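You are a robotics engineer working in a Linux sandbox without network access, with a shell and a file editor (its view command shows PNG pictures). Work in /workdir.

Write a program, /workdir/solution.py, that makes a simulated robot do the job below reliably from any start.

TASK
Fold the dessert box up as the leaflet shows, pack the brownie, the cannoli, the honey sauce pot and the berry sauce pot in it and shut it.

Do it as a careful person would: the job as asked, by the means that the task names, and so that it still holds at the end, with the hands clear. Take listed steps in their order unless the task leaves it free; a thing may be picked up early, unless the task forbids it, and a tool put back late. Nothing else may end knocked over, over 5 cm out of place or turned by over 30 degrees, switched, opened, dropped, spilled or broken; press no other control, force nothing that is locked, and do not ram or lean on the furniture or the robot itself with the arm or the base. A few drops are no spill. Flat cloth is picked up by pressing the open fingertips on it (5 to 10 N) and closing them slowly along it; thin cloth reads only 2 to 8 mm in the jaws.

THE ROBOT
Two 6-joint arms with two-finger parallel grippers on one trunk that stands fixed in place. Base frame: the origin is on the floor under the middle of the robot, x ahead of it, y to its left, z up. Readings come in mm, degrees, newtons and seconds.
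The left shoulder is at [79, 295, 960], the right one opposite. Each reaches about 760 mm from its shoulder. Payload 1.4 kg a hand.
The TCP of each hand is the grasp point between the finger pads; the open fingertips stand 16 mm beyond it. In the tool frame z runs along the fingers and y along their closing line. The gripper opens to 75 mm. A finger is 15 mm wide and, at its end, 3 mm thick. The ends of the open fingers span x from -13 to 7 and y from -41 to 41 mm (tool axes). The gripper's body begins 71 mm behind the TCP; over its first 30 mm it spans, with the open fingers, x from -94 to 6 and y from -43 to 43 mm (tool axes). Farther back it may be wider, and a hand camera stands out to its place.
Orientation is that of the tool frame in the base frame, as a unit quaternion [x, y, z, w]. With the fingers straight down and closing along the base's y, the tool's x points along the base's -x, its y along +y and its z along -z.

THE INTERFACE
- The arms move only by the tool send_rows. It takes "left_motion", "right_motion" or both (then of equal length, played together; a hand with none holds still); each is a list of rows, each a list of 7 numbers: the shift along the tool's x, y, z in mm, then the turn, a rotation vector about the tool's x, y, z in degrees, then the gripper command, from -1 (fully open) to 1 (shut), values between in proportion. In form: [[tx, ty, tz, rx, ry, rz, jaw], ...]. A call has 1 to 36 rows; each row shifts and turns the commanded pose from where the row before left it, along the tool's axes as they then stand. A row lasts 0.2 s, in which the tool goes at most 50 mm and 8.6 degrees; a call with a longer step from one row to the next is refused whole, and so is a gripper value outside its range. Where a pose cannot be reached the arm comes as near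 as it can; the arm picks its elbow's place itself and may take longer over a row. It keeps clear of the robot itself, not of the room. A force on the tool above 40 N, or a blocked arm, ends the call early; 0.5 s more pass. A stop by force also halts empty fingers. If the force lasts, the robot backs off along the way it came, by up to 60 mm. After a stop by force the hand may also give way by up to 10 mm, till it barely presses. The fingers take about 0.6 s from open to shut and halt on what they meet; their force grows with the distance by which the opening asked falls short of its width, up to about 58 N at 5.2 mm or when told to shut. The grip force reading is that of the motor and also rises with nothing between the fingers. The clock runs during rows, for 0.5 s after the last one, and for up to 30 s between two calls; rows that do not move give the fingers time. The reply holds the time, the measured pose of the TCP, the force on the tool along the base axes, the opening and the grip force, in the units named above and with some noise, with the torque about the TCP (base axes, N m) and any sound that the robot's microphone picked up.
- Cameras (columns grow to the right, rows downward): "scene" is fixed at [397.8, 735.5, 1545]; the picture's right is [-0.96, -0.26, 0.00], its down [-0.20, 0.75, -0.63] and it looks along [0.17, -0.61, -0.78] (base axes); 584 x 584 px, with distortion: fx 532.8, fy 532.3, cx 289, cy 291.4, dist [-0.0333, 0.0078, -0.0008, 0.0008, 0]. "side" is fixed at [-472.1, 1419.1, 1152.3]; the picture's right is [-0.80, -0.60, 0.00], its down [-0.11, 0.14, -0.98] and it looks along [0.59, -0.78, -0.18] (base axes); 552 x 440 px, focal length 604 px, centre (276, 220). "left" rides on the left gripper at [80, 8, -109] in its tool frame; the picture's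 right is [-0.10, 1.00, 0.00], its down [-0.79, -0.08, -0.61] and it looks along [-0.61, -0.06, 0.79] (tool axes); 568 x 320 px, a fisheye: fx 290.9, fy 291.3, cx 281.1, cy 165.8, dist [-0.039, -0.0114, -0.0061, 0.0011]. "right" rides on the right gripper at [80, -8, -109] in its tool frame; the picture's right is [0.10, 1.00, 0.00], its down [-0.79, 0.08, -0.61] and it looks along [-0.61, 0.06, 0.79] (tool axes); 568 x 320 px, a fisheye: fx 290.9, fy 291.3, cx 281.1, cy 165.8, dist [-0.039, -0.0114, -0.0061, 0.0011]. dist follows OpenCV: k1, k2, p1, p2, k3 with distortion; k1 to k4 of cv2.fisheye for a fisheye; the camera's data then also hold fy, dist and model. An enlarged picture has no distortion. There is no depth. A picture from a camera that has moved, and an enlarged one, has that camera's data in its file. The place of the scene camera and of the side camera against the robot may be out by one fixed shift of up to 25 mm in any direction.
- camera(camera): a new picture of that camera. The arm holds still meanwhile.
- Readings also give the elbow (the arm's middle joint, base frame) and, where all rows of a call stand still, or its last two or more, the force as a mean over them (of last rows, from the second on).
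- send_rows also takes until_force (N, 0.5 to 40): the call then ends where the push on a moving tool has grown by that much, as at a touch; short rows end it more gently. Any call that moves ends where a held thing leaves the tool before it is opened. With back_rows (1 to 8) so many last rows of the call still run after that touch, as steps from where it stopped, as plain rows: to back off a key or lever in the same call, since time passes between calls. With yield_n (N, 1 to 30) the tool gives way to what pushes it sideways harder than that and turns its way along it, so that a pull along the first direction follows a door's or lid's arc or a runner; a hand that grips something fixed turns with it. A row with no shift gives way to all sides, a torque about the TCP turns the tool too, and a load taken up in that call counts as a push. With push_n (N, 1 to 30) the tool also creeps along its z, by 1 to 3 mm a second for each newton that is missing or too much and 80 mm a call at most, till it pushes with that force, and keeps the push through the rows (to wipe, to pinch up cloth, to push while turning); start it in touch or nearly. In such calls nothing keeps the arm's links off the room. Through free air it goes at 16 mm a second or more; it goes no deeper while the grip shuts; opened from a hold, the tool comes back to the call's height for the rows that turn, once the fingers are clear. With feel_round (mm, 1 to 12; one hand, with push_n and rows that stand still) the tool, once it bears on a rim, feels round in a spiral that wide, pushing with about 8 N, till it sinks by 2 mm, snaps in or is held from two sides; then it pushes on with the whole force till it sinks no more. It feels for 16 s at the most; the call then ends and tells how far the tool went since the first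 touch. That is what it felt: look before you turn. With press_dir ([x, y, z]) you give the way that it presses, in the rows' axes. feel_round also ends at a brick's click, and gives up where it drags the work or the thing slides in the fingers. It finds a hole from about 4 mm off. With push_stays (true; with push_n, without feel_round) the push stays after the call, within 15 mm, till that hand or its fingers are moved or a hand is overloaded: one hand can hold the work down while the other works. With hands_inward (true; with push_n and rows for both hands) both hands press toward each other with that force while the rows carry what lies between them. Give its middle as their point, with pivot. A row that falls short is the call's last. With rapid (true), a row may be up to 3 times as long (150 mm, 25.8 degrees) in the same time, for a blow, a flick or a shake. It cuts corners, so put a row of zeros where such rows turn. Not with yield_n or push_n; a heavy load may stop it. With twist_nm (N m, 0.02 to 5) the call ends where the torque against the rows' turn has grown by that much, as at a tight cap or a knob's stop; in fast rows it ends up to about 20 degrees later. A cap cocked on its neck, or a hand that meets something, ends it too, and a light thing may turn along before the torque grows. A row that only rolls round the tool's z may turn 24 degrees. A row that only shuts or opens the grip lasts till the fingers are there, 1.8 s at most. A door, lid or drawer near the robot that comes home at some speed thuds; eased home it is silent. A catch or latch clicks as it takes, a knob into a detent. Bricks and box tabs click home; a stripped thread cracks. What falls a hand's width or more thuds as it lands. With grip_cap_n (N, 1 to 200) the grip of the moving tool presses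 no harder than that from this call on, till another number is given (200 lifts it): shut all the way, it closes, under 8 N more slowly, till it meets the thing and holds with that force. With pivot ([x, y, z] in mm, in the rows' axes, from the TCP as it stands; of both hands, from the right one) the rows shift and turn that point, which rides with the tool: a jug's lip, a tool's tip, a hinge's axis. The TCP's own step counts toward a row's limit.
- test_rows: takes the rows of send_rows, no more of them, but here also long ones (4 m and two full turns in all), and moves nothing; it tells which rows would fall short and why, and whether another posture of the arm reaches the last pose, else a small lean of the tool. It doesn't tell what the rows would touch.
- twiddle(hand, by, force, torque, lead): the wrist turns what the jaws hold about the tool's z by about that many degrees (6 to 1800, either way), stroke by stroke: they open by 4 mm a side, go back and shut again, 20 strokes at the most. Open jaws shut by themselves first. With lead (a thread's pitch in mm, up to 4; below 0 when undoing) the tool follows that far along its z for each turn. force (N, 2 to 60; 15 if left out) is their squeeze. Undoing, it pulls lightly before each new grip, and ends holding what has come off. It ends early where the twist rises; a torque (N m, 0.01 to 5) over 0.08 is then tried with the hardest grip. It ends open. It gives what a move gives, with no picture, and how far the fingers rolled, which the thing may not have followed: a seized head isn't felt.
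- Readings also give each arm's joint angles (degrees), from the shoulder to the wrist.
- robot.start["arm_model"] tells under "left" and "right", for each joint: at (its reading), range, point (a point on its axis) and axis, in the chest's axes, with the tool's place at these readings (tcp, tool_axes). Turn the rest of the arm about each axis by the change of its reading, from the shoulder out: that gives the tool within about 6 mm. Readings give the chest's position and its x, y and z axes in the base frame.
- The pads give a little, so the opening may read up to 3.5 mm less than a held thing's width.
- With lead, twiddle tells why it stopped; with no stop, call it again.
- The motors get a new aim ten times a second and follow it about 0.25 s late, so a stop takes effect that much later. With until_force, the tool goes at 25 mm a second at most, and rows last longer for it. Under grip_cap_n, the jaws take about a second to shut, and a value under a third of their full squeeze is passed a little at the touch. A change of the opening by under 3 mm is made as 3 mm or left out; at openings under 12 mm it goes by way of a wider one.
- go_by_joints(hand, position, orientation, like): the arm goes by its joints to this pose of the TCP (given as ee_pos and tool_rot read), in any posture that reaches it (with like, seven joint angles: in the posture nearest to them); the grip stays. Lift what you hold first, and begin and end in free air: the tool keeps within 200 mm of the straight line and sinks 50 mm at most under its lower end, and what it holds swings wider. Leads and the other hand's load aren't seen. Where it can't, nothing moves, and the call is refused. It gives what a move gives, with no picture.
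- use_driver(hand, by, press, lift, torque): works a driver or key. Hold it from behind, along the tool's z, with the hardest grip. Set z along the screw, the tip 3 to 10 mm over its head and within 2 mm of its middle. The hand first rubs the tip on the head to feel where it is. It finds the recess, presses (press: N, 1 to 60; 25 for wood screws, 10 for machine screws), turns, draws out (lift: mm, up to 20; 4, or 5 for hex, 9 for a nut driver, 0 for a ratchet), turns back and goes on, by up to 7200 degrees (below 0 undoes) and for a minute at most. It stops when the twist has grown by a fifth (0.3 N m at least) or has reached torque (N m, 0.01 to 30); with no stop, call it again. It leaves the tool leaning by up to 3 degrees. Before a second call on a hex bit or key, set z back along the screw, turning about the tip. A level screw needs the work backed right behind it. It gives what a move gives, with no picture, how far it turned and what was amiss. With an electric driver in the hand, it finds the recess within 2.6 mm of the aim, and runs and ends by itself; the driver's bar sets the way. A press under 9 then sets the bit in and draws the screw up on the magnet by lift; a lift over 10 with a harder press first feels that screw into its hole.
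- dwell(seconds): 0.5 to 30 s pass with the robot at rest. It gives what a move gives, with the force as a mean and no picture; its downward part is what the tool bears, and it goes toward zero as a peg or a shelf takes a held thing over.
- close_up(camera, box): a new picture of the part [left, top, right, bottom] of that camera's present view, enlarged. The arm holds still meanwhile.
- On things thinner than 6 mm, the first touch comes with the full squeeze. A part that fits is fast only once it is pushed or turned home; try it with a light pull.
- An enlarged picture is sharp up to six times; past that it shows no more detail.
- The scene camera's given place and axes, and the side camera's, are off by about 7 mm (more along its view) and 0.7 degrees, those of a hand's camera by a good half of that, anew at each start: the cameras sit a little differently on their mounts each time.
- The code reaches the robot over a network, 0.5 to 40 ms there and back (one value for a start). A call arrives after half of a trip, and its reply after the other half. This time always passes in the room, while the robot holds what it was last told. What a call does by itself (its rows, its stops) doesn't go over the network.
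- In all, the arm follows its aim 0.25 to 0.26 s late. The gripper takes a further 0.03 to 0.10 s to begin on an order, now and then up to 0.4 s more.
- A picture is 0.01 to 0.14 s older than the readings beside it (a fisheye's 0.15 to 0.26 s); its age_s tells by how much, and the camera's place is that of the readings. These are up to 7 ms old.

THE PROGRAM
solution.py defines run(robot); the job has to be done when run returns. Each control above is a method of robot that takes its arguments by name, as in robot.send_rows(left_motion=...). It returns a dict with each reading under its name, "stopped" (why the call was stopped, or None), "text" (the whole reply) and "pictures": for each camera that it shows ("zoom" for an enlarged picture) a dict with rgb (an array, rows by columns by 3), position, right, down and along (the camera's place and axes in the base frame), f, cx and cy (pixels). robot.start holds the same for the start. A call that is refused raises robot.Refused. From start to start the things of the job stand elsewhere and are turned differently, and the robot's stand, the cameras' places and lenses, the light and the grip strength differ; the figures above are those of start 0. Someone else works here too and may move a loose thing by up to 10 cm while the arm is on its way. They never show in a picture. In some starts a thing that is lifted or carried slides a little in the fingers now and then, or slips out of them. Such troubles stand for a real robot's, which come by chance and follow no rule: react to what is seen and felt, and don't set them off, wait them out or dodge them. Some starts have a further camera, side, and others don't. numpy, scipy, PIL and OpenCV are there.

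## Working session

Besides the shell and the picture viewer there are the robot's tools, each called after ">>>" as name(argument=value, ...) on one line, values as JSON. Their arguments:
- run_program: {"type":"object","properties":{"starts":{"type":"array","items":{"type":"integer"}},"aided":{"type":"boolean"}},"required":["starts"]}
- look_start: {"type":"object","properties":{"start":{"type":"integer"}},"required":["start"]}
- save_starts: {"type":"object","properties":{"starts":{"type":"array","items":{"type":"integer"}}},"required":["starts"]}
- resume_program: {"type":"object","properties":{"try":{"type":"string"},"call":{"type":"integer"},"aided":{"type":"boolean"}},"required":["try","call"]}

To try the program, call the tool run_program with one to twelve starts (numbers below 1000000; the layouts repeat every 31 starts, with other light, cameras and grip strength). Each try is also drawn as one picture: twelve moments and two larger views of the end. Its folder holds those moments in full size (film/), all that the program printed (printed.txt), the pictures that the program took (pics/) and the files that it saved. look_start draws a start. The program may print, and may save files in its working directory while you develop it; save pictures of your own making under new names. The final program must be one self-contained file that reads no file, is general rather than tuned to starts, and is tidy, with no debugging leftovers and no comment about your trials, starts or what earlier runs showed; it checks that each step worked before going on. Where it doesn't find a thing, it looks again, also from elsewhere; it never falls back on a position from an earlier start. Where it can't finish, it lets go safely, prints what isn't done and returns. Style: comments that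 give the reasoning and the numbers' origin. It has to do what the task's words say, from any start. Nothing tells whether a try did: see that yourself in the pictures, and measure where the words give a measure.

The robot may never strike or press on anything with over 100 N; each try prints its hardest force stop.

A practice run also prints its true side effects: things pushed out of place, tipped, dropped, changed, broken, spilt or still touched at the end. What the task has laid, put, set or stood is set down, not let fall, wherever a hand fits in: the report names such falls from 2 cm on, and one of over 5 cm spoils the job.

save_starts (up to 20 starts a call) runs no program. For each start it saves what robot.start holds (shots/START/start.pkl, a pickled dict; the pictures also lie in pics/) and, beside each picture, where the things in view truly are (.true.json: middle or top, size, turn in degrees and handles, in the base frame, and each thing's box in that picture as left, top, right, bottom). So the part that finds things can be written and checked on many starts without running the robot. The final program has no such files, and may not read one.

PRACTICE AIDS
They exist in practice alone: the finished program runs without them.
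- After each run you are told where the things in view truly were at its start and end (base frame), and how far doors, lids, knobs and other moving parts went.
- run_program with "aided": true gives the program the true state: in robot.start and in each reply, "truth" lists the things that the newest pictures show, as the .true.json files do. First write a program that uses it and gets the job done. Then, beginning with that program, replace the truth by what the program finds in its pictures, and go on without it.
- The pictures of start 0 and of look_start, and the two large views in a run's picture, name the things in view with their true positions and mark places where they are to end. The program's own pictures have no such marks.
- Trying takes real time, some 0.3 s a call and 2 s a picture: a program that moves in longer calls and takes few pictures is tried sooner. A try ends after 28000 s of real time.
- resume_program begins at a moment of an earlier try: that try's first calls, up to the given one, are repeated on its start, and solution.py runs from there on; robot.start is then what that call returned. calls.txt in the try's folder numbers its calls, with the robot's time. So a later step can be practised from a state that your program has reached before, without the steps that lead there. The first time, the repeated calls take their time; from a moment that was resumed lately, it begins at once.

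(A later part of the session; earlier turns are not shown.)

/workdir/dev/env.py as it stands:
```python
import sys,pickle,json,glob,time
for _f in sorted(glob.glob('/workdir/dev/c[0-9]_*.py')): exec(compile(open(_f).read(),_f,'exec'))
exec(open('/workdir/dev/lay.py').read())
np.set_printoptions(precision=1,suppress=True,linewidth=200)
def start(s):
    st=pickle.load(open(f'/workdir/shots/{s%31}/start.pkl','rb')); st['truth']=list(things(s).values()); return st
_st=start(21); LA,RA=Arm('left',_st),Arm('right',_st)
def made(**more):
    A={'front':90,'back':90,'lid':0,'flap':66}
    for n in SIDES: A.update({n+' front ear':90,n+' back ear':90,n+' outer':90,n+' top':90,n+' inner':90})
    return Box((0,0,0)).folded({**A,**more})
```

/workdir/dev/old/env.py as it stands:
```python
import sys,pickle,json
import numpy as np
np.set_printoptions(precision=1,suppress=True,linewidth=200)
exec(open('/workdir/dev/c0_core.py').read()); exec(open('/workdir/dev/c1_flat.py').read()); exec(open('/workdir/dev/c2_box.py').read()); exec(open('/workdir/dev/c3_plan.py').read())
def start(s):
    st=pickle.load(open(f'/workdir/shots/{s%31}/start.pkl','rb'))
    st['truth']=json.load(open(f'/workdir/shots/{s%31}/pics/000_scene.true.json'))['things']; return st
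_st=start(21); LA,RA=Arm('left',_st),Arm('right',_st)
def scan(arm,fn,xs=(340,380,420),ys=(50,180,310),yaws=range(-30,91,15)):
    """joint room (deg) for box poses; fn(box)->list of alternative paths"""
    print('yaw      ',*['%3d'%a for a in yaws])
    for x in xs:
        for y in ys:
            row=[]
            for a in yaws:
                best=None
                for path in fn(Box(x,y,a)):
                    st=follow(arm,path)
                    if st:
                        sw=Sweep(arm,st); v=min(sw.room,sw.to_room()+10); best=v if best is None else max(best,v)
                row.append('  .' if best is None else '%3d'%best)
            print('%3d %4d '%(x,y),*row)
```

```bash
cd /workdir; cat dev/c5_see.py dev/c1_box.py dev/c4_wares.py; cat dev/dbg.py
```

```text
# ---------------------------------------------------------------- looking

class Looker(Planner):
    """Takes the pictures, and keeps the knowledge of the box up to date."""

    def __init__(self, robot):
        super().__init__(robot)
        self.fixed = {name: View(robot.start['pictures'][name]) for name in ('scene', 'side') if name in robot.start['pictures']}
        self.mounts = {}    # of each fixed camera: how its true place differs from the given one
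        self.parting = {}   # of each camera: the tint between card and table
        self.locked = set()     # the side walls that have clicked home
        self.wares = {}     # of each thing seen: its foot and heading

    def enlarged(self, name, middle, half):
        """A picture from a fixed camera of what lies within `half` of a point."""
        whole = self.fixed[name]
        pixel, size = whole.project(middle), np.array(whole.rgb.shape[1::-1])
        half = half * whole.f[0] / np.linalg.norm(middle - whole.p) * size / size[0]
        corners = np.r_[np.clip(pixel - half, 0, size - 40), np.clip(pixel + half, 40, size)]
        view = View(self.robot.close_up(camera=name, box=corners.tolist())['pictures']['zoom'])
        if name in self.mounts:
            shift, W = self.mounts[name]
            view.p, view.R = view.p + shift, W @ view.R
        view.name = name
        return view

    def viewpoints(self, arm, count=6):
        """Postures, as unlike as can be, from which the hand's camera sees the blank."""
        rng, box = np.random.default_rng(0), self.box
        heading, options = azimuth(box.p - arm.points[0]), []
        for _ in range(300):
            R = rot(Z, heading) @ turn([rng.uniform(-30, 30), rng.uniform(-40, 15), 0]) @ rot(Z, rng.uniform(-85, 85)) @ DOWN
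            sight = R @ arm.mount[1][:, 2]
            camera = box([rng.uniform(-40, 80), rng.uniform(-100, 100), 0]) - sight * rng.uniform(260, 330)
            p = camera - R @ arm.mount[0]
            if p[2] > TABLE + 90 and camera[2] > TABLE + 130 and 230 < p[0] < box.p[0] + 120 and sight[2] < -0.55:
                q = arm.solve(p, R, arm.goal)
                if q is not None and arm.room(q) > 8 and Sweep(arm, [(q, 75, NO_FORCE)]).to_room(None, 45) > 20:
                    options.append(q)
        chosen = sorted(options, key=lambda q: np.abs(q - arm.goal).max())[:1]
        while len(chosen) < min(count, len(options)):
            chosen.append(max(options, key=lambda q: min(np.linalg.norm((q - c) * [1, 1, 1, 1, 1, 0.6]) for c in chosen)))
        return chosen

    def survey(self, arm):
        """Pictures of the blank from this hand, by which the arm is calibrated."""
        views, postures = [], self.viewpoints(arm)
        while postures:
            q = postures.pop(int(np.argmin([np.abs(q - arm.goal).max() for q in postures])))
            self.swing(arm, [q], wait=2)
            view = self.look(arm)
            if fit_camera(view, self.box, (40, 25, 16, 8, 4, 3) if len(views) < 2 else (12, 6, 3)):
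                views.append(view)
                left_over = calibrate(arm, views, self.box)
        self.swing(arm, [arm.solve(*parked(arm), arm.goal)])
        if len(views) < 4 or left_over > 2.5:
            raise Failed('the %s arm is not calibrated' % arm.name)
        return views

    def look_round(self):
        """Find the blank, calibrate arms and cameras against it, and map the table."""
        for arm in self.arms:
            arm.errors = np.zeros(len(ERRORS))
        first = [self.look(arm) for arm in self.arms]
        self.move({arm: [parked(arm)] for arm in self.arms}, 240)
        scene = View(self.robot.camera(camera='scene')['pictures']['scene'])
        self.box = find_blank(first + [scene])
        if self.box is None:
            raise Failed('the blank is not in sight')
        views = {arm: self.survey(arm) for arm in self.arms[::-1]}
        # The first guess of the blank's place is some cm out, which both arms' errors have taken up.
        for _ in range(2):
            errors = np.mean([arm.errors for arm in self.arms], 0)
            xy = (self.box.p - MIDDLE - errors[6:9]) @ rot(Z, errors[11]) + MIDDLE
            self.box = Box((*xy[:2], self.box.place[2] - errors[11]))
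            for arm in self.arms:
                calibrate(arm, views[arm], self.box)
        seen = [view for arm in self.arms for view in views[arm]]
        for view in seen:
            view.p, view.R = camera_place(view, view.arm.errors)
        self.parting = {arm.name: np.median([view.parting for view in views[arm]]) for arm in self.arms}
        if blank_moved(self.box, scene, View(self.robot.camera(camera='scene')['pictures']['scene'])):
            raise Failed('the blank has been moved')
        self.mounts = {}
        for name in self.fixed:
            view = self.enlarged(name, self.box([90, 0, 0]), 330)
            p, R = view.p, view.R
            if fit_camera(view, self.box, (50, 30, 16, 8, 4, 3), (15, 0.7)):
                self.mounts[name], self.parting[name] = (view.p - p, view.R @ R.T), view.parting
        if 'scene' in self.mounts:
            shift, W = self.mounts['scene']
            scene.p, scene.R, scene.parting = scene.p + shift, W @ scene.R, self.parting['scene']
            seen.append(scene)
        self.table = Table(np.any([sort_colours(from_above(view), view.parting)[0] for view in seen], 0), self.box)

    def watch(self, arm, point, distance, around=0, dip=48):
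        """A picture of a point from this hand, from about that far round from the side of the arm's
        base and that steeply. The point comes to lie between the tips of the open fingers."""
        def path(option):
            heading, down, roll = option
            sight = rot(Z, heading) @ rot(Y, down) @ X
            R = rot(sight, roll) @ leaning(heading, 57 - down)
            return [(point - distance * sight - R @ arm.mount[0], R, 75, NO_FORCE)]
        heading = azimuth(point - arm.points[0]) + around
        options = [(abs(a) / 8 + abs(d) / 5 + abs(roll) / 15, (heading + a, dip + d, roll))
                   for a in (0, -20, 20, -40, 40) for d in (0, 12, 24) for roll in (0, -30, 30)]
        plan = self.choose(arm, options, path, resting(self.other(arm)), [self.box])
        if plan.score < 0:
            return None
        self.travel(arm, path(plan.option)[0], wait=2)
        return self.look(arm)

    def evidence(self, view):
        balls = [arm_balls(arm, arm.q, arm.width) for arm in self.arms]
        return Evidence(view, self.parting[view.name], [np.concatenate(part) for part in zip(*balls)])

    def sense(self, moved=(), stay=False):
        """Fit the box to the fixed cameras' pictures. While something is in doubt, a free hand goes
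        to look as well, unless the hands must stay. A side flap goes by its outer wall's name."""
        believed, flaps = self.box, [name.replace('outer', part) for name in moved for part in ('top', 'inner')]
        fixed = ['floor'] + [name for name in PANELS if name.split()[0] in self.locked and 'wing' not in name]
        fixed += ['front', 'back'] if self.locked else ['front'] if self.grip else []
        loose = [name for name, angle in believed.angles.items() if name not in fixed and (
            name in [*moved, *flaps] or abs(angle) > 3 or name in UPPER and believed.angles['back'] > 20)]
        free = sorted((arm for arm in self.arms if not (stay or self.busy(arm))), key=lambda arm: resting(arm).to_box(believed))
        from_hands = []
        for arm, around in [(arm, around) for around in (-25, 25) for arm in free][:2] + [(None, None)]:
            evidence = from_hands + [self.evidence(self.enlarged(name, self.box([20, 0, 60]), 240 if self.locked else 290))
                                     for name in self.mounts]
            self.box, leads = fit_box(evidence, believed, moved, loose)
            if agreement(evidence, self.box) < 0.47:     # a right fit has about 0.63, a wrong one 0.3
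                self.box, leads = max((self.box, leads), fit_box(evidence, believed, moved, loose, 114),
                                      key=lambda fit: agreement(evidence, fit[0]))
                leads['floor'] *= agreement(evidence, self.box) > 0.47
            doubtful = min(leads, key=leads.get)
            if leads[doubtful] > (3 if doubtful == 'floor' else 5) or not arm:
                break
            point = self.box.on(doubtful, EDGES[doubtful][0].mean(0))
            view = self.watch(arm, (point + self.box([0, 0, 60])) / 2, 350, around * arm.side)
            from_hands += [self.evidence(view)] if view else []
        if self.grip:
            self.grip.at = self.box.tip(self.grip.arm)[int(self.grip.wall == 'front')]

    def approach(self, arm, pose):
        """Travel to a pose by the box, and make sure that nobody has moved the box meanwhile."""
        self.travel(arm, pose)
        believed = self.box
        self.sense(stay=True)
        if np.linalg.norm(self.box.place - believed.place) > 15:
            raise Failed('the box has been moved')
        self.box = believed

    def spot(self, name, view, middle, reach):
        """Note where this thing shows in a picture. Where it is expected, a fainter likeness will do."""
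        score, foot, heading = find_ware(view, self.parting[view.name], name, middle, reach)
        found = score > WARES[name].likeness * (0.7 if reach < 40 else 1) and self.box.distance(foot[None], ['floor']) > 15
        if found:
            self.wares[name] = foot, heading
        return found

    def find(self, names):
        """Find these things in the right arm's reach: by the scene camera, then by looking round with that hand."""
        arm, wanted = self.right, set(names)
        area = np.array([470, -200, TABLE])
        for side in self.arms:
            self.park(side)
        for place in (None, 'known', (0, 0), (0, 160), (0, -160), (130, 0), (-110, 0)):
            if place is None:
                view = self.enlarged('scene', area, 330) if 'scene' in self.mounts else None
            else:
                known = np.mean([foot for foot, _ in self.wares.values()] or [area], 0)
                view = self.watch(arm, known if place == 'known' else area + [*place, 0], 330, 0, 62)
            wanted -= {name for name in wanted if view and self.spot(name, view, area, 330)}
            if not wanted:
                return
        raise Failed('not in sight: ' + ', '.join(wanted))


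# ---------------------------------------------------------------- the box

# Box frame: origin on the table under the middle of the floor, x towards the lid, y to the left.
# All measures of the blank are taken from enlarged pictures of it.

def mirrored(half):
    return half + [(x, -y) for x, y in half[::-1]]


# Each panel: its parent, a point of its crease, the way it lies from there, its outline when flat.
PANELS = {'floor': (None, None, None, mirrored([(-64, 103), (64, 103)])),
          'front': ('floor', (-64, 0), -X, mirrored([(-129.5, 100), (-64, 100)])),
          'back': ('floor', (64, 0), X, mirrored([(64, 100), (128, 100)])),
          'lid': ('back', (128, 0), X, mirrored([(128, 92.5), (254, 92.5)])),
          'flap': ('lid', (254, 0), X, mirrored([(254, 88), (292, 88), (308, 81.3), (314.8, 65.3)]))}
for name, s in SIDES.items():
    ear = [(68, 100), (70.3, 160.8), (112.4, 160.8), (126.5, 135.6), (127.7, 100)]
    for key, parent, crease, outline in (
            ('front ear', 'front', 100, [(-x, y) for x, y in ear]), ('back ear', 'back', 100, ear),
            ('outer', 'floor', 103, [(-66, 103), (-66, 168), (66, 168), (66, 103)]),
            ('top', name + ' outer', 168, [(-62, 168), (-62, 175), (62, 175), (62, 168)]),
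            ('inner', name + ' top', 175, [(-61.4, 175), (-59.4, 239.4), (59.4, 239.4), (61.4, 175)]),
            ('wing', 'lid', 92, [(133, 92), (139.6, 111.9), (151.5, 125.7), (185.1, 148), (226.7, 148), (249, 92)])):
        PANELS[name + ' ' + key] = parent, (0, s * crease), s * Y, [(x, s * y) for x, y in outline]
UPPER = ['lid', 'flap', 'left wing', 'right wing']


def edge_points(line, step):
    """Evenly spread points along a line of corners, and the direction to the left of it at each."""
    points, normals = [], []
    for a, b in zip(np.array(line[:-1], float), np.array(line[1:], float)):
        n, t = max(1, int(np.linalg.norm(b - a) / step)), unit(b - a)
        points += [(*a + (b - a) * (i + 0.5) / n, CARD / 2) for i in range(n)]
        normals += [(-t[1], t[0], 0)] * n
    return np.array(points), np.array(normals)


EDGES = {name: edge_points(outline + outline[:1], 10) for name, (*_, outline) in PANELS.items()}


class Box:
    """The box: its place on the table and the angle of each crease (0 flat, 90 folded)."""

    def __init__(self, place, angles=None):
        self.place = np.array(place, float)     # x, y, yaw
        self.p, self.R = np.array([*place[:2], TABLE]), rot(Z, place[2])
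        self.angles = dict(angles or dict.fromkeys(PANELS, 0.0))
        self.frames = {'floor': (self.R, self.p)}

    def __call__(self, points):
        return np.asarray(points, float) @ self.R.T + self.p

    def local(self, points):
        return (np.asarray(points, float) - self.p) @ self.R

    def at(self, place):
        return Box(place, self.angles)

    def folded(self, angles):
        return Box(self.place, {**self.angles, **angles})

    def frame(self, name):
        """Turn and shift that take a point of the flat blank to its place on this panel."""
        if name not in self.frames:
            parent, crease, outward, _ = PANELS[name]
            R, t = self.frame(parent)
            crease, fold = np.array([*crease, CARD / 2]), rot(cross(outward, Z), self.angles[name])
            self.frames[name] = R @ fold, t + R @ (crease - fold @ crease)
        return self.frames[name]

    def outline(self):
        """The corners of all panels and points between them."""
        return np.vstack([self.on(name, EDGES[name][0]) for name in PANELS])

    def on(self, name, point):
        R, t = self.frame(name)
        return np.asarray(point, float) @ R.T + t

    def pose(self, point, R, gap, finger=None, force=(0, 0, 0), jaw=None):
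        """A step of a path, from the box frame: the point is that of the fingertip that lies
        towards `finger` (else the middle), which presses with `force`."""
        point, force = np.asarray(point, float), np.asarray(force, float)
        offset = np.zeros(3) if finger is None else R[:, 1] * np.sign(R[:, 1] @ finger) * gap / 2
        return (self(point - offset), self.R @ R, gap if jaw is None else jaw,
                np.r_[self.R @ force, self.R @ cross(offset, force)])

    def tip(self, arm, finger=None):
        """Where that fingertip is read to be, in the box frame."""
        p, R = arm.pose()
        side = 0 if finger is None else np.sign(R[:, 1] @ self.R @ finger)
        return self.local(p + side * R[:, 1] * arm.width / 2)

    def distance(self, points, names):
< truncated lines 274-283 >
... 0).all(1)] = 0
            best = np.minimum(best, np.hypot(beside, flat[:, 2] - CARD / 2) - CARD / 2)
        return best


# ---------------------------------------------------------------- the things to pack

BOARD = 12      # height of the board that the things stand on
# Length, width and height; the squeeze (soft food dents from 7 N); the place in the box, clear of
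# where the wings and the tuck flap come down; and the likeness that other things do not reach.
Ware = namedtuple('Ware', 'length width height squeeze slot likeness')
WARES = {'brownie': Ware(50, 46, 20, 4, (30, 36), 0.45), 'cannoli': Ware(86, 27, 22, 4, (32, -36), 0.62),
         'honey sauce pot': Ware(44, 44, 21, 6, (-29, 35), 0.72), 'berry sauce pot': Ware(44, 44, 21, 6, (-29, -35), 0.6)}


def clasp(foot, heading, tilt, lean, gap):
    """The fingers on both sides of a thing, their tips 5 to 8 mm above what it stands on. They
    are tilted towards `heading`, across which they close, and lean to the left of it."""
    R = rot(Z, heading) @ rot(X, lean) @ leaning(0, tilt)
    return foot + (11.5 if lean else 13) * Z + 6.5 * R[:, 2], R, gap, NO_FORCE


def pack_path(box, name, tilt, gap):
    """In over the front wall and down to the thing's place. The hand's body is 100 mm deep, so it
    is tilted to stay off the lid. The cannoli comes down midway between the brownie and the wall."""
    x, y = WARES[name].slot
    if name == 'cannoli':
        way = [(0, y - 5, 74), (22, y - 5, 34), (x, y - 5, 9), (x, y, 0)]
        return [clasp(box(np.add(p, CARD * Z)), box.place[2] + 90, tilt, -20, gap) for p in way]
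    way = ([(-5, 74, 36), (20, 34, 36), (x, 9, 36), (x, 0, 36)] if x > 0 else
           [(x + 4, 74, 26), (x + 2, 40, 21), (x, 9, 17), (x, 0, 17)])
    return [clasp(box([x, y, CARD + z]), box.place[2], tilt, 0, gap) for x, z, tilt in way]


def ramp(value, low, high):
    return np.clip((value - low) / (high - low), 0, 1)


def ware_colours(name, colour, parting):
    """How well each spot of a map suits this thing (0 to 1), and how well the ground round it: the
    brown board or the table. Colours count against the board's, which takes out the camera's cast.
    The pots' lids may glare nearly white; the brownie differs from the board only by its sugar."""
    level = np.log(colour + 5, dtype=np.float32)
    warm = parting - tint(colour)
    board = (warm > 0.4) & (warm < 1.3) & (np.abs(level @ [0.5, -1, 0.5] - 0.03) < 0.13) & (colour[..., 1] > 25)
    around = cv2.blur(np.dstack([level, np.ones_like(level[..., 0])]) * board[..., None], (81, 81))
    red, green, blue = np.moveaxis(level - around[..., :3] / (around[..., 3:] + 1e-6), -1, 0)
    purple = (red + blue) / 2 - green
    if name == 'brownie':
        grain = np.sqrt(np.abs(cv2.cornerMinEigenVal(cv2.GaussianBlur(colour[..., 1], (0, 0), 0.8), 5)))
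        suits = ramp(grain / np.percentile(np.r_[grain[board], 99], 35), 1.8, 3.5) * ramp(warm, 0.15, 0.3) * ramp(-np.abs(purple), -0.2, -0.1)
        suits *= ramp(-green, -0.6, -0.4) * ramp(green, -0.9, -0.6) * ramp(blue - green, -0.2, -0.08)
    elif name == 'berry sauce pot':
        suits = ramp(purple, -0.06, 0) * ramp(-warm, -0.45, -0.3) * np.maximum(ramp(green, 0.2, 0.4), ramp(purple, 0.1, 0.2))
    else:
        suits = np.maximum(ramp(green, 0.2, 0.4) * ramp(warm, 0.15, 0.3), ramp(green - blue, 0.12, 0.3)) * ramp(-purple, -0.08, 0)
    return np.float32(suits), np.float32((board | sort_colours(colour, parting)[0]) * (1 - suits))


def find_ware(view, parting, name, middle, reach, headings=range(0, 180, 10)):
    """Where within reach of a point the thing's top is best filled by its looks and has bare ground
    round it. Gives how well (0 to 1), its foot, and the heading of its long side."""
    ware, cell, best = WARES[name], 1 if reach < 20 else 2, (0, None, None)
    rise = ware.height / 2 if name == 'cannoli' else ware.height
    line = np.arange(-reach - 60, reach + 61, cell)
    grid = np.stack(np.broadcast_arrays(middle[0] + line[:, None], middle[1] + line, TABLE + BOARD + rise), -1)
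    suits, ground = ware_colours(name, from_above(view, grid), parting)
    slant = (view.p - middle)[:2] / (view.p[2] - grid[0, 0, 2])        # the foot shows shifted towards the camera

    def filled(points):
        shape = np.zeros((2 * (70 // cell) + 1,) * 2, np.uint8)
        return cv2.fillConvexPoly(shape, cv2.convexHull(np.int32((points[:, ::-1] / cell + 70 // cell) * 16)), 1, shift=4)
    for heading in [0] if 'pot' in name else headings:
        if 'pot' in name:
            top = ware.width / 2 * np.array([(cos(a), sin(a)) for a in range(0, 360, 15)])
        else:
            top = np.array(list(product((-0.5, 0.5), repeat=2))) * (ware.length, ware.width) @ rot(Z, heading)[:2, :2].T
        whole = filled(np.vstack([top, 0.9 * top + (2 * rise - ware.height + 3) * slant]))
        ring = cv2.dilate(whole, cv2.getStructuringElement(cv2.MORPH_ELLIPSE, (16 // cell + 1,) * 2)) - whole
        inner = slice(60 // cell, -60 // cell)
        fit = np.prod([cv2.filter2D(v, -1, np.float32(k / k.sum()))[inner, inner] for v, k in ((suits, filled(top)), (ground, ring))], 0)
        if fit.max() > best[0]:
            best = fit.max(), grid[inner, inner].reshape(-1, 3)[fit.argmax()] - rise * Z, heading
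    score, foot, heading = best
    if score and cell > 1:
        return find_ware(view, parting, name, foot, 10, heading + np.arange(-10, 11, 2))
    if score:       # a thing that has slipped may stand on the table itself
        circle = foot + 40 * np.array([(cos(a), sin(a), 0) for a in range(0, 360, 15)])
        if sort_colours(from_above(view, circle[None]), parting)[0].mean() > 0.6:
            foot = foot - BOARD * np.r_[slant, 1]
    return score, foot, heading


# ================================================================ development harness
import pickle, os, time, glob, sys, traceback
np.set_printoptions(precision=1, suppress=True, linewidth=200)
SH={'front wall':'F','back wall':'B','right front ear':'rfe','left front ear':'lfe','right back ear':'rbe','left back ear':'lbe','right outer wall':'rO','left outer wall':'lO','right wall top':'rT','left wall top':'lT','right inner wall':'rI','left inner wall':'lI','lid':'lid','tuck flap':'tuck','right lid wing':'rw','left lid wing':'lw'}
LONG={'F':'front','B':'back','lid':'lid','tuck':'flap'}
for n in ('left','right'): LONG.update({n[0]+k:n+' '+v for k,v in dict(fe='front ear',be='back ear',O='outer',T='top',I='inner',w='wing').items()})
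SHORT={v:k for k,v in LONG.items()}
import builtins
def print(*a,**k):
    with open('my.txt','a') as f: builtins.print(*a,file=f)
def startno(): return int(re.findall(r'start(\d+)',os.getcwd())[-1])
def pack_view(v):
    d={k:x for k,x in v.__dict__.items() if k not in('smooth','arm','rgb') and not k.startswith('_')}; d['png']=cv2.imencode('.png',v.rgb)[1]
    if hasattr(v,'arm'): d['name']=v.arm.name
    return d
class Proxy:
    def __init__(s,robot): s.r=robot; s.n=0; s.start=robot.start; s.Refused=robot.Refused; s.things={}; s.angles={}; s.when={}; s.log=[]; s.t=robot.start.get('time_s',0); s.job=None; s.take(robot.start)
    def take(s,r):
        for t in r.get('truth',[]):
            s.things[t['name']]=t
            if 'now' in t and t['name'][12:] in SH: k=LONG[SH[t['name'][12:]]]; s.angles[k]=t['now']; s.when[k]=s.n
    def __getattr__(s,k):
        f=getattr(s.r,k)
        def g(**kw):
            s.n+=1; r=f(**kw); s.take(r); s.t=r.get('time_s',s.t)
            if 'left_ee_pos' in r and s.job:
                fr=sys._getframe(1); names=[]
                while fr: names.append((fr.f_code.co_name,fr.f_lineno)); fr=fr.f_back
                where=[n for n in names if n[0] not in('send','move','swing','push','dwell','settle')][:2]; b=s.things.get('dessert box',{})
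                s.log.append(dict(n=s.n,t=s.t,where=where,angles=dict(s.angles),box=(*b.get('centre',()),b.get('yaw',0)+90,b.get('tilt')),believed=s.job.box and s.job.box.place,T=s.job.T,
                    wares={k:(*s.things[k]['centre'],s.things[k]['yaw'],s.things[k].get('tilt')) for k in WARES if k in s.things},
                    r={k:v for k,v in r.items() if k not in('pictures','truth','text')},arms={a.name:(a.goal,a.force,a.gap,a.errors) for a in s.job.arms}))
                extra=[x for x in r['text'].split('\n') if x and not x.startswith(('left_','right_','chest','time_s','left joints','right joints','stops so far','truth'))]
                if extra: print('  !!',s.n,where[0][0],*[e[:110] for e in extra])
            return r
        return g
class Lab(Job):
    TRUTH=True; DATA=True; STOP=None
    def __init__(s,robot):
        s.no=startno(); px=Proxy(robot); s.index=0; s.T=np.zeros(3); s.count=0; s.aided='truth' in robot.start
        if px.t>0.01:
            fs=[f for f in sorted(glob.glob('/workdir/dev/ck/%d_*.pkl'%s.no),key=os.path.getmtime) if abs(float(f.split('_')[-1][:-4])-px.t)<0.3]
            ck=pickle.load(open(fs[-1],'rb')); cur=px.start; px.start=ck.pop('start'); Job.__init__(s,px); s.reply=cur; px.n=ck.pop('n'); px.angles={**ck.pop('true_angles'),**px.angles}
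            for a in s.arms: a.__dict__.update(ck.pop(a.name)); a.read(cur)
            s.box=Box(*ck.pop('box')); s.table=Table.__new__(Table); s.table.__dict__.update(ck.pop('table')); g=ck.pop('grip')
            if g: s.grip=Grip.__new__(Grip); s.grip.__dict__.update(g); s.grip.arm=getattr(s,g['arm'])
            s.__dict__.update(ck)
        else: Job.__init__(s,px)
        px.job=s
    def state(s):
        ck={k:v for k,v in s.__dict__.items() if k not in('robot','left','right','arms','reply','fixed','box','table','grip','aided','no') and not k.startswith('_')}
        ck.update(n=s.robot.n,true_angles=s.robot.angles,box=(s.box.place,s.box.angles),table=s.table and s.table.__dict__,grip=s.grip and {**s.grip.__dict__,'arm':s.grip.arm.name},**{a.name:dict(a.__dict__) for a in s.arms})
        return ck
    def mark(s):
        s.dwell(0.5); os.makedirs('/workdir/dev/ck',exist_ok=True)
        pickle.dump({**s.state(),'start':s.robot.start},open('/workdir/dev/ck/%d_%d_%.1f.pkl'%(s.no,s.index,s.robot.t),'wb')); pickle.dump(s.robot.log,open('log.pkl','wb'))
        return 'call %d t%.0f'%(s.robot.n,s.robot.t)
    def ours(s,xy,yaw): return (*(rot(Z,s.T[2])@(np.array([*xy[:2],TABLE])-MIDDLE)+MIDDLE)[:2]+s.T[:2],yaw+s.T[2])
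    def true_box(s):
        b=s.robot.things['dessert box']; return Box(s.ours(b['centre'],b['yaw']+90),{**s.box.angles,**{k:v for k,v in s.robot.angles.items() if s.robot.when.get(k,-9)>=s._n0}})
    def true_ware(s,name):
        t=s.robot.things[name]; x,y,yaw=s.ours(t['centre'],t['yaw']); return np.array([x,y,t['foot_top_z'][0]]),yaw
    def record(s,kind,views,**more):
        if not s.DATA: return
        st=s.state(); st.pop('table'); s.count+=1
        pickle.dump(dict(kind=kind,views=[pack_view(v) for v in views],state=st,things=dict(s.robot.things),age={k:s.robot.n-v for k,v in s.robot.when.items()},**more),open('see%03d.pkl'%s.count,'wb'))
    def look_round(s):
        t=time.process_time(); Job.look_round(s)
        if s.aided:
            b=s.robot.things['dessert box']; s.T=np.array([0,0,s.box.place[2]-b['yaw']-90.]); s.T[:2]=s.box.place[:2]-s.ours(b['centre'],0)[:2]
        print('found',s.box.place,'T',s.T,'edge',s.table.edge,list(s.mounts),'cpu %.0f'%(time.process_time()-t))
        cv2.imwrite('table.png',np.uint8(np.clip(s.table.field*2+100,0,255))[::-1,::-1])
    def survey(s,arm):
        views=Job.survey(s,arm); s.record('survey',views); return views
    def evidence(s,view): s._views.append(view); return Job.evidence(s,view)
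    def sense(s,moved=(),stay=False):
        s._n0=s.robot.n; prior=s.box; s._views=[]; t=time.process_time(); fits=[]; g=globals(); real=g['fit_box']
        def spy(*a): out=real(*a); fits.append((a,out)); return out
        g['fit_box']=spy
        try: Job.sense(s,moved,stay)
        finally: g['fit_box']=real
        (ev,_,_,loose,*wide),(_,leads)=fits[-1]; box=s.box; true=s.true_box() if s.aided else box; who=sys._getframe(1).f_code.co_name; fresh=lambda k:s.robot.when.get(k,-9)>=s.robot.n-len(s.mounts)
        s.box=prior; s.record('sense',[e.view for e in ev],creases=list(moved),loose=loose,true=(true.place,true.angles),got=(box.place,box.angles)); s.box=box
        def bend(b,k): return b.angles[k]+(b.angles[k.replace('inner','top')] if 'inner' in k else 0)
        show=[k for k in PANELS if k!='floor' and 'top' not in k and (k.replace('inner','outer') in moved or abs(bend(box,k)-bend(prior,k))>9 or fresh(k) and abs(bend(true,k)-bend(box,k))>9)]
        err=box.place-true.place; off=box.place-prior.place
        if who!='approach' or show or np.abs(err).max()>4 or np.abs(off).max()>6:
            print(' ',s.count,who,'(%d,%d,%d)'%tuple(box.place),'off(%d,%d,%d)'%tuple(off.round()),'ERR(%d,%d,%d)'%tuple(err.round()) if np.abs(err*[1,1,2]).max()>4 else '',
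              *['%s=%.0f%s'%(SHORT[k],bend(box,k),'[%.0f%s]'%(bend(true,k),'?'*(not fresh(k))) if abs(bend(true,k)-bend(box,k))>6 else '') for k in show],
              'h%d'%(len(ev)-len(s.mounts))*(len(ev)>len(s.mounts)),'WIDE'*len(wide),'lead%.0f'%min(leads.values())*bool(min(leads.values())<5),*([s.mark()] if who=='attempt' else []))
    def spot(s,name,view,middle,reach):
        res=[]; g=globals(); real=g['find_ware']
        def spy(*a): out=real(*a); res.append(out); return out
        g['find_ware']=spy
        try: ok=Job.spot(s,name,view,middle,reach)
        finally: g['find_ware']=real
        sc,foot,yaw=res[-1]; true=s.true_ware(name) if s.aided and name in s.robot.things else (foot,yaw); m=90 if name=='brownie' else 180
        if getattr(s,'_last',None) is not view: s._last=view; s.record('find',[view],name=name,true={k:s.true_ware(k) for k in WARES if s.aided and k in s.robot.things})
        print('   spot',s.count,name[:5],view.name,'%.2f'%sc,'' if ok else 'NO',foot is not None and (foot-true[0]).round(),'' if 'pot' in name or foot is None else round((yaw-true[1]+m/2)%m-m/2))
        return ok
    def site(s,liked,rate):
        sc={}
        def r(b): v=rate(b); sc[tuple(b.place)]=v[0]; return v
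        out=Job.site(s,liked,r)
        if np.abs(out[0]-s.box.place).max()>1: print('  site (%d,%d,%d) %.0f/%.0f n%d'%(*out[0],sc[tuple(out[0])],s.table.room_for(s.box.at(out[0])),len(sc)))
        return out
    def best(s,plan):
        if plan.score<0: print('  [%s %.0f]'%(sys._getframe(1).f_code.co_name,plan.score))
        return Job.best(s,plan)
def run(robot):
    job=LAB(robot); steps=list(job.steps())
    try:
        for job.index in range(job.index,len(steps)):
            name,step=steps[job.index]
            if job.STOP==name: return
            print('#',name,flush=True); step()
        print('DONE'); job.finish()
    except (Failed,robot.Refused) as why: print('STOPPED',why); job.finish()
    except Exception: print(traceback.format_exc()[-900:])
    finally: pickle.dump(job.robot.log,open('log.pkl','wb'))
LAB=Lab
```

```bash
cd /workdir; cat dev/lg.py dev/cl.py dev/my.sh; dev/my.sh 071 33 | tail -40
```

```text
"""lg.py run start first last [l|r|lr] [finger dir e.g. -x]: per-call log in the true box frame"""
exec(open('/workdir/dev/env.py').read())
d=glob.glob('/workdir/runs/%03d_start%s'%(int(sys.argv[1]),sys.argv[2]))[0]; L=pickle.load(open(d+'/log.pkl','rb')); a,b=int(sys.argv[3]),int(sys.argv[4]); hands=sys.argv[5] if len(sys.argv)>5 else 'lr'
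fin={'-x':-X,'x':X,'y':Y,'-y':-Y}.get(sys.argv[6]) if len(sys.argv)>6 else None
SHORT={'front':'F','back':'B','lid':'lid','flap':'tk'}
for n in SIDES: SHORT.update({n+' '+v:n[0]+k for k,v in dict(fe='front ear',be='back ear',O='outer',T='top',I='inner',w='wing').items()})
T=L[-1].get('T')
if T is None: T=np.array([float(v) for v in re.search(r'T \[(.*?)\]',open(d+'/printed.txt').read())[1].split()])
st=start(int(sys.argv[2])); sp=glob.glob('/workdir/dev/ck/%s_*.pkl'%sys.argv[2]); st=pickle.load(open(sp[0],'rb'))['start'] if sp else st
A={n:Arm(n,st) for n in SIDES}; prev={}; pb=None; I=lambda v:'('+','.join('%d'%round(x) for x in v)+')'
for e in L:
    if e['n']<a-1 or e['n']>b: continue
    t=e['box']; box=Box((*(rot(Z,T[2])@(np.array([*t[:2],TABLE])-MIDDLE)+MIDDLE)[:2]+T[:2],t[3]+T[2])); out='%d %.0f %s:%d '%(e['n'],e['t'],*e['where'][0])
    for n,arm in A.items():
        if n[0] not in hands: continue
        arm.goal,arm.force,arm.gap,arm.errors=e['arms'][n]; arm.read(e['r']); g=arm.true(arm.goal)
        out+='%s%s e%s/%d f%s F%s w%.0f '%(n[0].upper(),I(box.tip(arm,fin)),I((arm.pose()[0]-g[0])@box.R),np.linalg.norm(rotvec(arm.pose()[1]@g[1].T)),I(arm.force[:3]@box.R),I(arm.felt@box.R),arm.width)
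    cur='box%s%s'%(I(box.place),' t%s'%t[4] if t[4] else '')
    if cur!=pb: out+=cur
    pb=cur; out+=''.join(' %s=%.0f'%(SHORT[k],v) for k,v in e['angles'].items() if abs(v-prev.get(k,v))>1.5)
    for k,v in e['angles'].items():
        if abs(v-prev.get(k,1e9))>1.5: prev[k]=v
    if e['n']>=a: print(out)
"""cl.py run start first last l|r [panels,]: clearance of the arm's balls (as read) from the true box"""
exec(open('/workdir/dev/env.py').read())
def load(run,s):
    d=glob.glob('/workdir/runs/%03d_start%s'%(run,s))[0]; L=pickle.load(open(d+'/log.pkl','rb'))
    st=pickle.load(open(sorted(glob.glob('/workdir/dev/ck/%s_*.pkl'%s),key=os.path.getmtime)[-1],'rb'))['start']
    return L,{n:Arm(n,st) for n in SIDES}
def state(e,A,T):
    t=e['box']; box=Box((*(rot(Z,T[2])@(np.array([*t[:2],TABLE])-MIDDLE)+MIDDLE)[:2]+T[:2],t[3]+T[2])).folded(e['angles'])
    for n,arm in A.items(): arm.goal,arm.force,arm.gap,arm.errors=e['arms'][n]; arm.read(e['r'])
    return box
import os
I=lambda v:'('+','.join('%d'%round(x) for x in v)+')'
if __name__=='__main__' and sys.argv[0].endswith('cl.py'):
    L,A=load(int(sys.argv[1]),sys.argv[2]); arm=A['left' if sys.argv[5]=='l' else 'right']; P=sys.argv[6].split(',') if len(sys.argv)>6 else list(PANELS)
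    for e in L:
        if not int(sys.argv[3])<=e['n']<=int(sys.argv[4]): continue
        box=state(e,A,L[-1]['T']); c,r=arm_balls(arm,arm.q,arm.width); p,R=arm.pose(); hb=hand_balls(arm.width,arm.side)
        D=sorted((((box.distance(c,[n])-r)[r>4]).min(),n,np.flatnonzero(r>4)[((box.distance(c,[n])-r)[r>4]).argmin()]) for n in P)[:2]
        print(e['n'],e['where'][0][0],'z',I(100*R[:,2]@box.R),'x',I(100*R[:,0]@box.R),'room %.0f'%arm.room(arm.q),*['%s %.0f %s@%s'%(n,d,I(hb[i]) if i<len(hb) else 'link%d'%(i-len(hb)),I(box.local(c[i]))) for d,n,i in D])
#!/bin/bash
# my.sh run start [from-heading]
f=/workdir/runs/$(printf %03d $1)_start$2/my.txt; echo "== $2"
sed -n "/^# ${3:-the}/,\$p" $f | sed 's/the commanded pose is now the.*//; s/(the readings are.*//; s/\[ */[/g; s/  */ /g; s/\. / /g; s/\.\]/]/g; s/off \[-\?[01] -\?[01] -\?[01]\] //; s/ until box//; s/stopped in row/row/' | grep -v '^trying again: row' | cut -c1-${W:-130} | uniq
== 33sed: can't read /workdir/runs/057_start33/my.txt: No such file or directory
```

```bash
cd /workdir; dev/my.sh 71 33 "the left wall" | tail -24; dev/my.sh 71 41 "leaning" | tail -20;  dev/my.sh 71 35 "leaning" | tail -48
```

```text
== 33
# the left wall
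 22 release (425,156,0) off(1,0,0) 
 24 arrange (422,156,2) off(-2,0,2) 
 25 attempt (421,153,2) off(-1,-3,0) lbe=98 h2 call 282 t539
 26 attempt (421,153,3) off(-1,0,0) lfe=78[85?] h1 call 299 t566
 27 attempt (426,153,3) off(2,-1,0) lO=50 lI=56 lead3 call 314 t591
 site (485,90,40) 5/23 n60
 28 arrange (485,92,41) off(1,3,1) 
 !! 324 roll_side row 15 (left hand): the held thing left the tool; 
 !! 327 roll_side heard: click, click
 29 attempt (495,86,39) off(10,-6,-2) lO=90 lI=180 lead4 call 331 t629
# leaning the lid back
 30 attempt (496,83,36) off(0,-4,-2) lid=-7 call 342 t648
 31 attempt (496,83,36) off(0,0,0) lid=-9 call 352 t663
 32 attempt (496,83,36) off(0,0,0) lid=-9 call 362 t678
 33 attempt (496,83,36) off(0,0,0) lid=-9 call 372 t693
 34 attempt (496,83,37) off(0,0,0) lid=-10 call 382 t708
 35 attempt (496,84,37) off(0,0,0) lid=-10 call 392 t723
STOPPED it did not take in 6 tries
 36 release (502,84,37) off(6,0,0) 
== 41
# leaning the lid back
 42 attempt (509,-4,-1) off(0,0,0) lid=-4 call 414 t745
 43 attempt (509,-4,-1) off(0,0,0) lid=-4 call 424 t760
 44 attempt (509,-4,-1) off(0,0,0) lid=-5 call 434 t775
 45 attempt (509,-4,-1) off(0,0,0) lid=-5 call 444 t791
 46 attempt (509,-4,-1) off(0,0,0) lid=-5 call 454 t806
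 47 attempt (509,-4,-1) off(0,0,0) lid=-5 call 464 t822
STOPPED it did not take in 6 tries
 48 release (511,-5,-1) off(2,-1,0) 
 31 attempt (498,149,37) off(0,0,-1) lid=-8 call 318 t584
 32 attempt (498,148,37) off(0,0,0) lid=-9 call 328 t600
 33 attempt (499,149,37) off(0,0,0) lid=-10 call 338 t615
# packing the brownie
 34 release (502,146,35) off(3,-3,-1) 
 spot 35 honey scene 0.95 [2 -3 0] 
 spot 35 brown scene 0.13 NO [180 -31 0] 43
 spot 35 canno scene 0.52 NO [-147 38 0] 31
 spot 35 berry scene 0.91 [0 -4 0] 
 spot 36 brown right 0.32 NO [301 -310 0] 3
 spot 36 canno right 0.45 NO [-153 35 0] -33
 spot 37 brown right 0.49 [1 -10 0] 21
 spot 37 canno right 0.79 [-4 -5 0] -1
 site (385,150,39) 15/24 n4
 39 release (383,151,38) off(-1,1,0) 
 spot 40 brown right 0.90 [-3 -1 0] -1
 spot 41 brown right 0.84 [-2 -1 0] -3
 42 attempt (383,151,39) off(0,0,0) call 392 t695
# packing the cannoli
 spot 43 canno right 0.85 [-1 -3 0] -1
 spot 44 canno right 0.70 [-2 -1 0] -1
 45 attempt (383,151,38) off(-1,0,0) call 421 t731
# packing the honey sauce pot
 spot 46 honey right 0.97 [-0 -6 0] 
 spot 47 honey right 0.98 [-2 -5 0] 
 48 attempt (382,152,38) off(0,0,0) call 444 t763
# packing the berry sauce pot
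 spot 49 berry right 0.94 [-6 -7 0] 
 spot 50 berry right 0.93 [-7 -6 0] 
 51 attempt (383,152,38) off(0,1,0) call 470 t796
# the left wing
 53 arrange (382,155,39) off(-1,2,0) 
 54 attempt (390,146,39) off(9,-8,0) lw=97 h1 call 497 t834
# the right wing
 site (435,150,-20) 20/29 n4
 55 release (394,150,40) off(3,3,1) 
 57 release (436,152,-20) off(2,2,0) lid=7[-3] 
 59 arrange (443,153,-16) off(8,4,3) 
 60 attempt (443,152,-17) off(0,-2,-1) rw=100 h1 call 546 t909
# lowering the lid
 61 release (444,148,-17) off(1,-4,0) 
 63 attempt (443,147,-17) off(-1,-1,0) lid=13[4] call 561 t938
 65 attempt (443,147,-17) off(0,0,0) lid=14[6] call 571 t955
 67 attempt (443,147,-17) off(0,0,0) lid=15[8] call 582 t972
 69 attempt (443,147,-17) off(0,0,0) lid=16[8] call 592 t989
 71 attempt (443,147,-17) off(0,0,0) lid=16[8] call 602 t1006
 73 attempt (443,147,-17) off(0,0,0) lid=16[8] call 612 t1022
STOPPED it did not take in 6 tries
```

```bash
cd /workdir; export OMP_NUM_THREADS=1 OPENBLAS_NUM_THREADS=1; python3 dev/lg.py 71 41 405 424 l;  python3 dev/lg.py 71 33 333 352 l; python3 dev/lg.py 71 42 400 440 l | grep -A9 lean | head -24; python3 dev/lg.py 71 35 548 571 l; grep -h "Lid\|lid " runs/071_start35/printed.txt | head
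```

```text
405 730 travel:1128 L(9,99,152) e(-2,-1,-5)/0 f(0,0,0) F(-1,-1,-3) w1 
406 732 lean_lid:2073 L(45,64,132) e(-1,1,-3)/0 f(0,0,0) F(-6,2,2) w1 
407 734 lean_lid:2074 L(86,67,133) e(5,4,0)/1 f(3,0,-1) F(-8,0,1) w1  lid=-15
408 735 lean_lid:2074 L(99,66,130) e(2,4,2)/1 f(3,0,-2) F(-10,2,4) w1  lid=-27
409 736 lean_lid:2074 L(102,67,128) e(3,4,1)/1 f(3,-1,-2) F(-10,3,4) w1  lid=-29
410 741 lean_lid:2075 L(102,66,128) e(3,4,1)/1 f(3,-1,-2) F(-9,2,3) w1 
411 743 lean_lid:2076 L(9,99,154) e(-2,-2,-2)/0 f(0,0,0) F(6,-2,-2) w1 
414 745 mark:2323 L(9,99,154) e(-2,-2,-2)/0 f(0,0,0) F(6,-2,-2) w1 
415 746 travel:1128 L(8,100,152) e(-3,-1,-5)/0 f(0,0,0) F(-7,0,0) w1 
416 747 lean_lid:2073 L(44,67,130) e(-3,4,-5)/0 f(0,0,0) F(-6,2,1) w1  lid=-14
417 749 lean_lid:2074 L(87,67,135) e(6,5,1)/2 f(3,0,-1) F(-8,1,1) w1  lid=-15
418 750 lean_lid:2074 L(100,65,129) e(3,3,0)/1 f(3,0,-2) F(-9,1,4) w1  lid=-28
419 751 lean_lid:2074 L(102,66,128) e(2,3,1)/1 f(2,0,-2) F(-10,2,5) w1 
420 756 lean_lid:2075 L(102,65,128) e(2,3,1)/1 f(2,0,-2) F(-9,2,4) w1 
421 758 lean_lid:2076 L(10,98,153) e(-2,-3,-3)/0 f(0,0,0) F(6,-3,-2) w1 
424 760 mark:2323 L(9,98,153) e(-2,-3,-4)/0 f(0,0,0) F(6,-2,-2) w1 
333 633 travel:1128 L(10,107,156) e(0,1,0)/0 f(0,0,0) F(1,-5,-1) w0 
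334 635 lean_lid:2073 L(46,72,129) e(-1,3,-6)/0 f(0,0,0) F(-4,3,2) w0 
335 636 lean_lid:2074 L(79,75,128) e(0,3,-6)/1 f(3,0,-1) F(-7,3,1) w0 box(496,83,37) lid=-13
336 638 lean_lid:2074 L(95,75,125) e(0,3,-3)/0 f(3,0,-1) F(-9,4,4) w0  lid=-21
337 638 lean_lid:2074 L(98,75,124) e(0,3,-3)/0 f(3,0,-1) F(-8,4,3) w0  lid=-24
338 644 lean_lid:2075 L(98,74,123) e(0,2,-4)/0 f(3,0,-1) F(-7,4,4) w0 
339 646 lean_lid:2076 L(8,105,159) e(0,-2,2)/0 f(0,0,0) F(4,-3,-2) w0 
342 648 mark:2323 L(8,105,158) e(0,-1,2)/0 f(0,0,0) F(4,-4,-2) w0 
343 648 travel:1128 L(9,108,148) e(-1,5,-9)/1 f(0,0,0) F(-3,3,0) w0 
344 650 lean_lid:2073 L(44,68,130) e(-1,2,-6)/1 f(0,0,0) F(-4,4,1) w0  lid=-11
345 652 lean_lid:2074 L(87,72,131) e(7,7,-3)/2 f(3,0,-1) F(-5,4,3) w0  lid=-17
346 653 lean_lid:2074 L(94,67,124) e(-2,1,-4)/0 f(2,0,-1) F(-7,5,4) w0  lid=-25
347 654 lean_lid:2074 L(96,66,124) e(-2,1,-3)/0 f(2,0,-1) F(-7,5,4) w0 
348 659 lean_lid:2075 L(97,67,123) e(-1,1,-4)/0 f(2,0,-1) F(-7,3,4) w0 
349 661 lean_lid:2076 L(9,102,159) e(0,-1,3)/0 f(0,0,0) F(4,-4,-2) w0 
352 663 mark:2323 L(9,103,159) e(-1,-1,2)/0 f(0,0,0) F(4,-3,-2) w0 
548 913 let_go:375 L(-66,62,96) e(0,-1,-2)/0 f(0,0,0) F(0,-1,-4) w38 box(443,147,-17)
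551 918 travel:1128 L(-66,62,97) e(0,-1,-1)/0 f(0,0,0) F(0,-1,-4) w38 
552 923 travel:1128 L(46,1,236) e(-2,0,-3)/0 f(0,0,0) F(0,1,2) w0 
555 925 lower_lid:2198 L(39,1,212) e(-2,0,-1)/0 f(0,0,0) F(8,1,2) w0 
556 929 lower_lid:2200 L(-63,2,101) e(2,0,-4)/0 f(2,0,-3) F(0,0,4) w0  lid=4
557 934 lower_lid:2201 L(-63,2,101) e(3,1,-4)/0 f(2,0,-3) F(-1,0,3) w0 
558 937 lower_lid:2202 L(-30,2,199) e(0,1,0)/0 f(0,0,0) F(0,-1,-4) w0 
561 938 mark:2323 L(-31,2,199) e(-1,1,-1)/0 f(0,0,0) F(0,-1,-4) w0 
562 940 travel:1128 L(26,2,229) e(-5,2,-7)/1 f(0,0,0) F(-6,-1,-2) w0  B=91
565 942 lower_lid:2198 L(25,2,210) e(-1,2,-1)/1 f(0,0,0) F(7,1,2) w0 
566 946 lower_lid:2200 L(-63,2,101) e(3,2,-3)/1 f(2,0,-3) F(0,-1,3) w0  lid=6
567 951 lower_lid:2201 L(-64,2,101) e(3,1,-4)/1 f(2,0,-3) F(0,-1,3) w0 
568 953 lower_lid:2202 L(-32,1,199) e(-1,1,-1)/0 f(0,0,0) F(0,0,-3) w0 
571 955 mark:2323 L(-32,1,198) e(-2,1,-1)/0 f(0,0,0) F(0,0,-3) w0 
```

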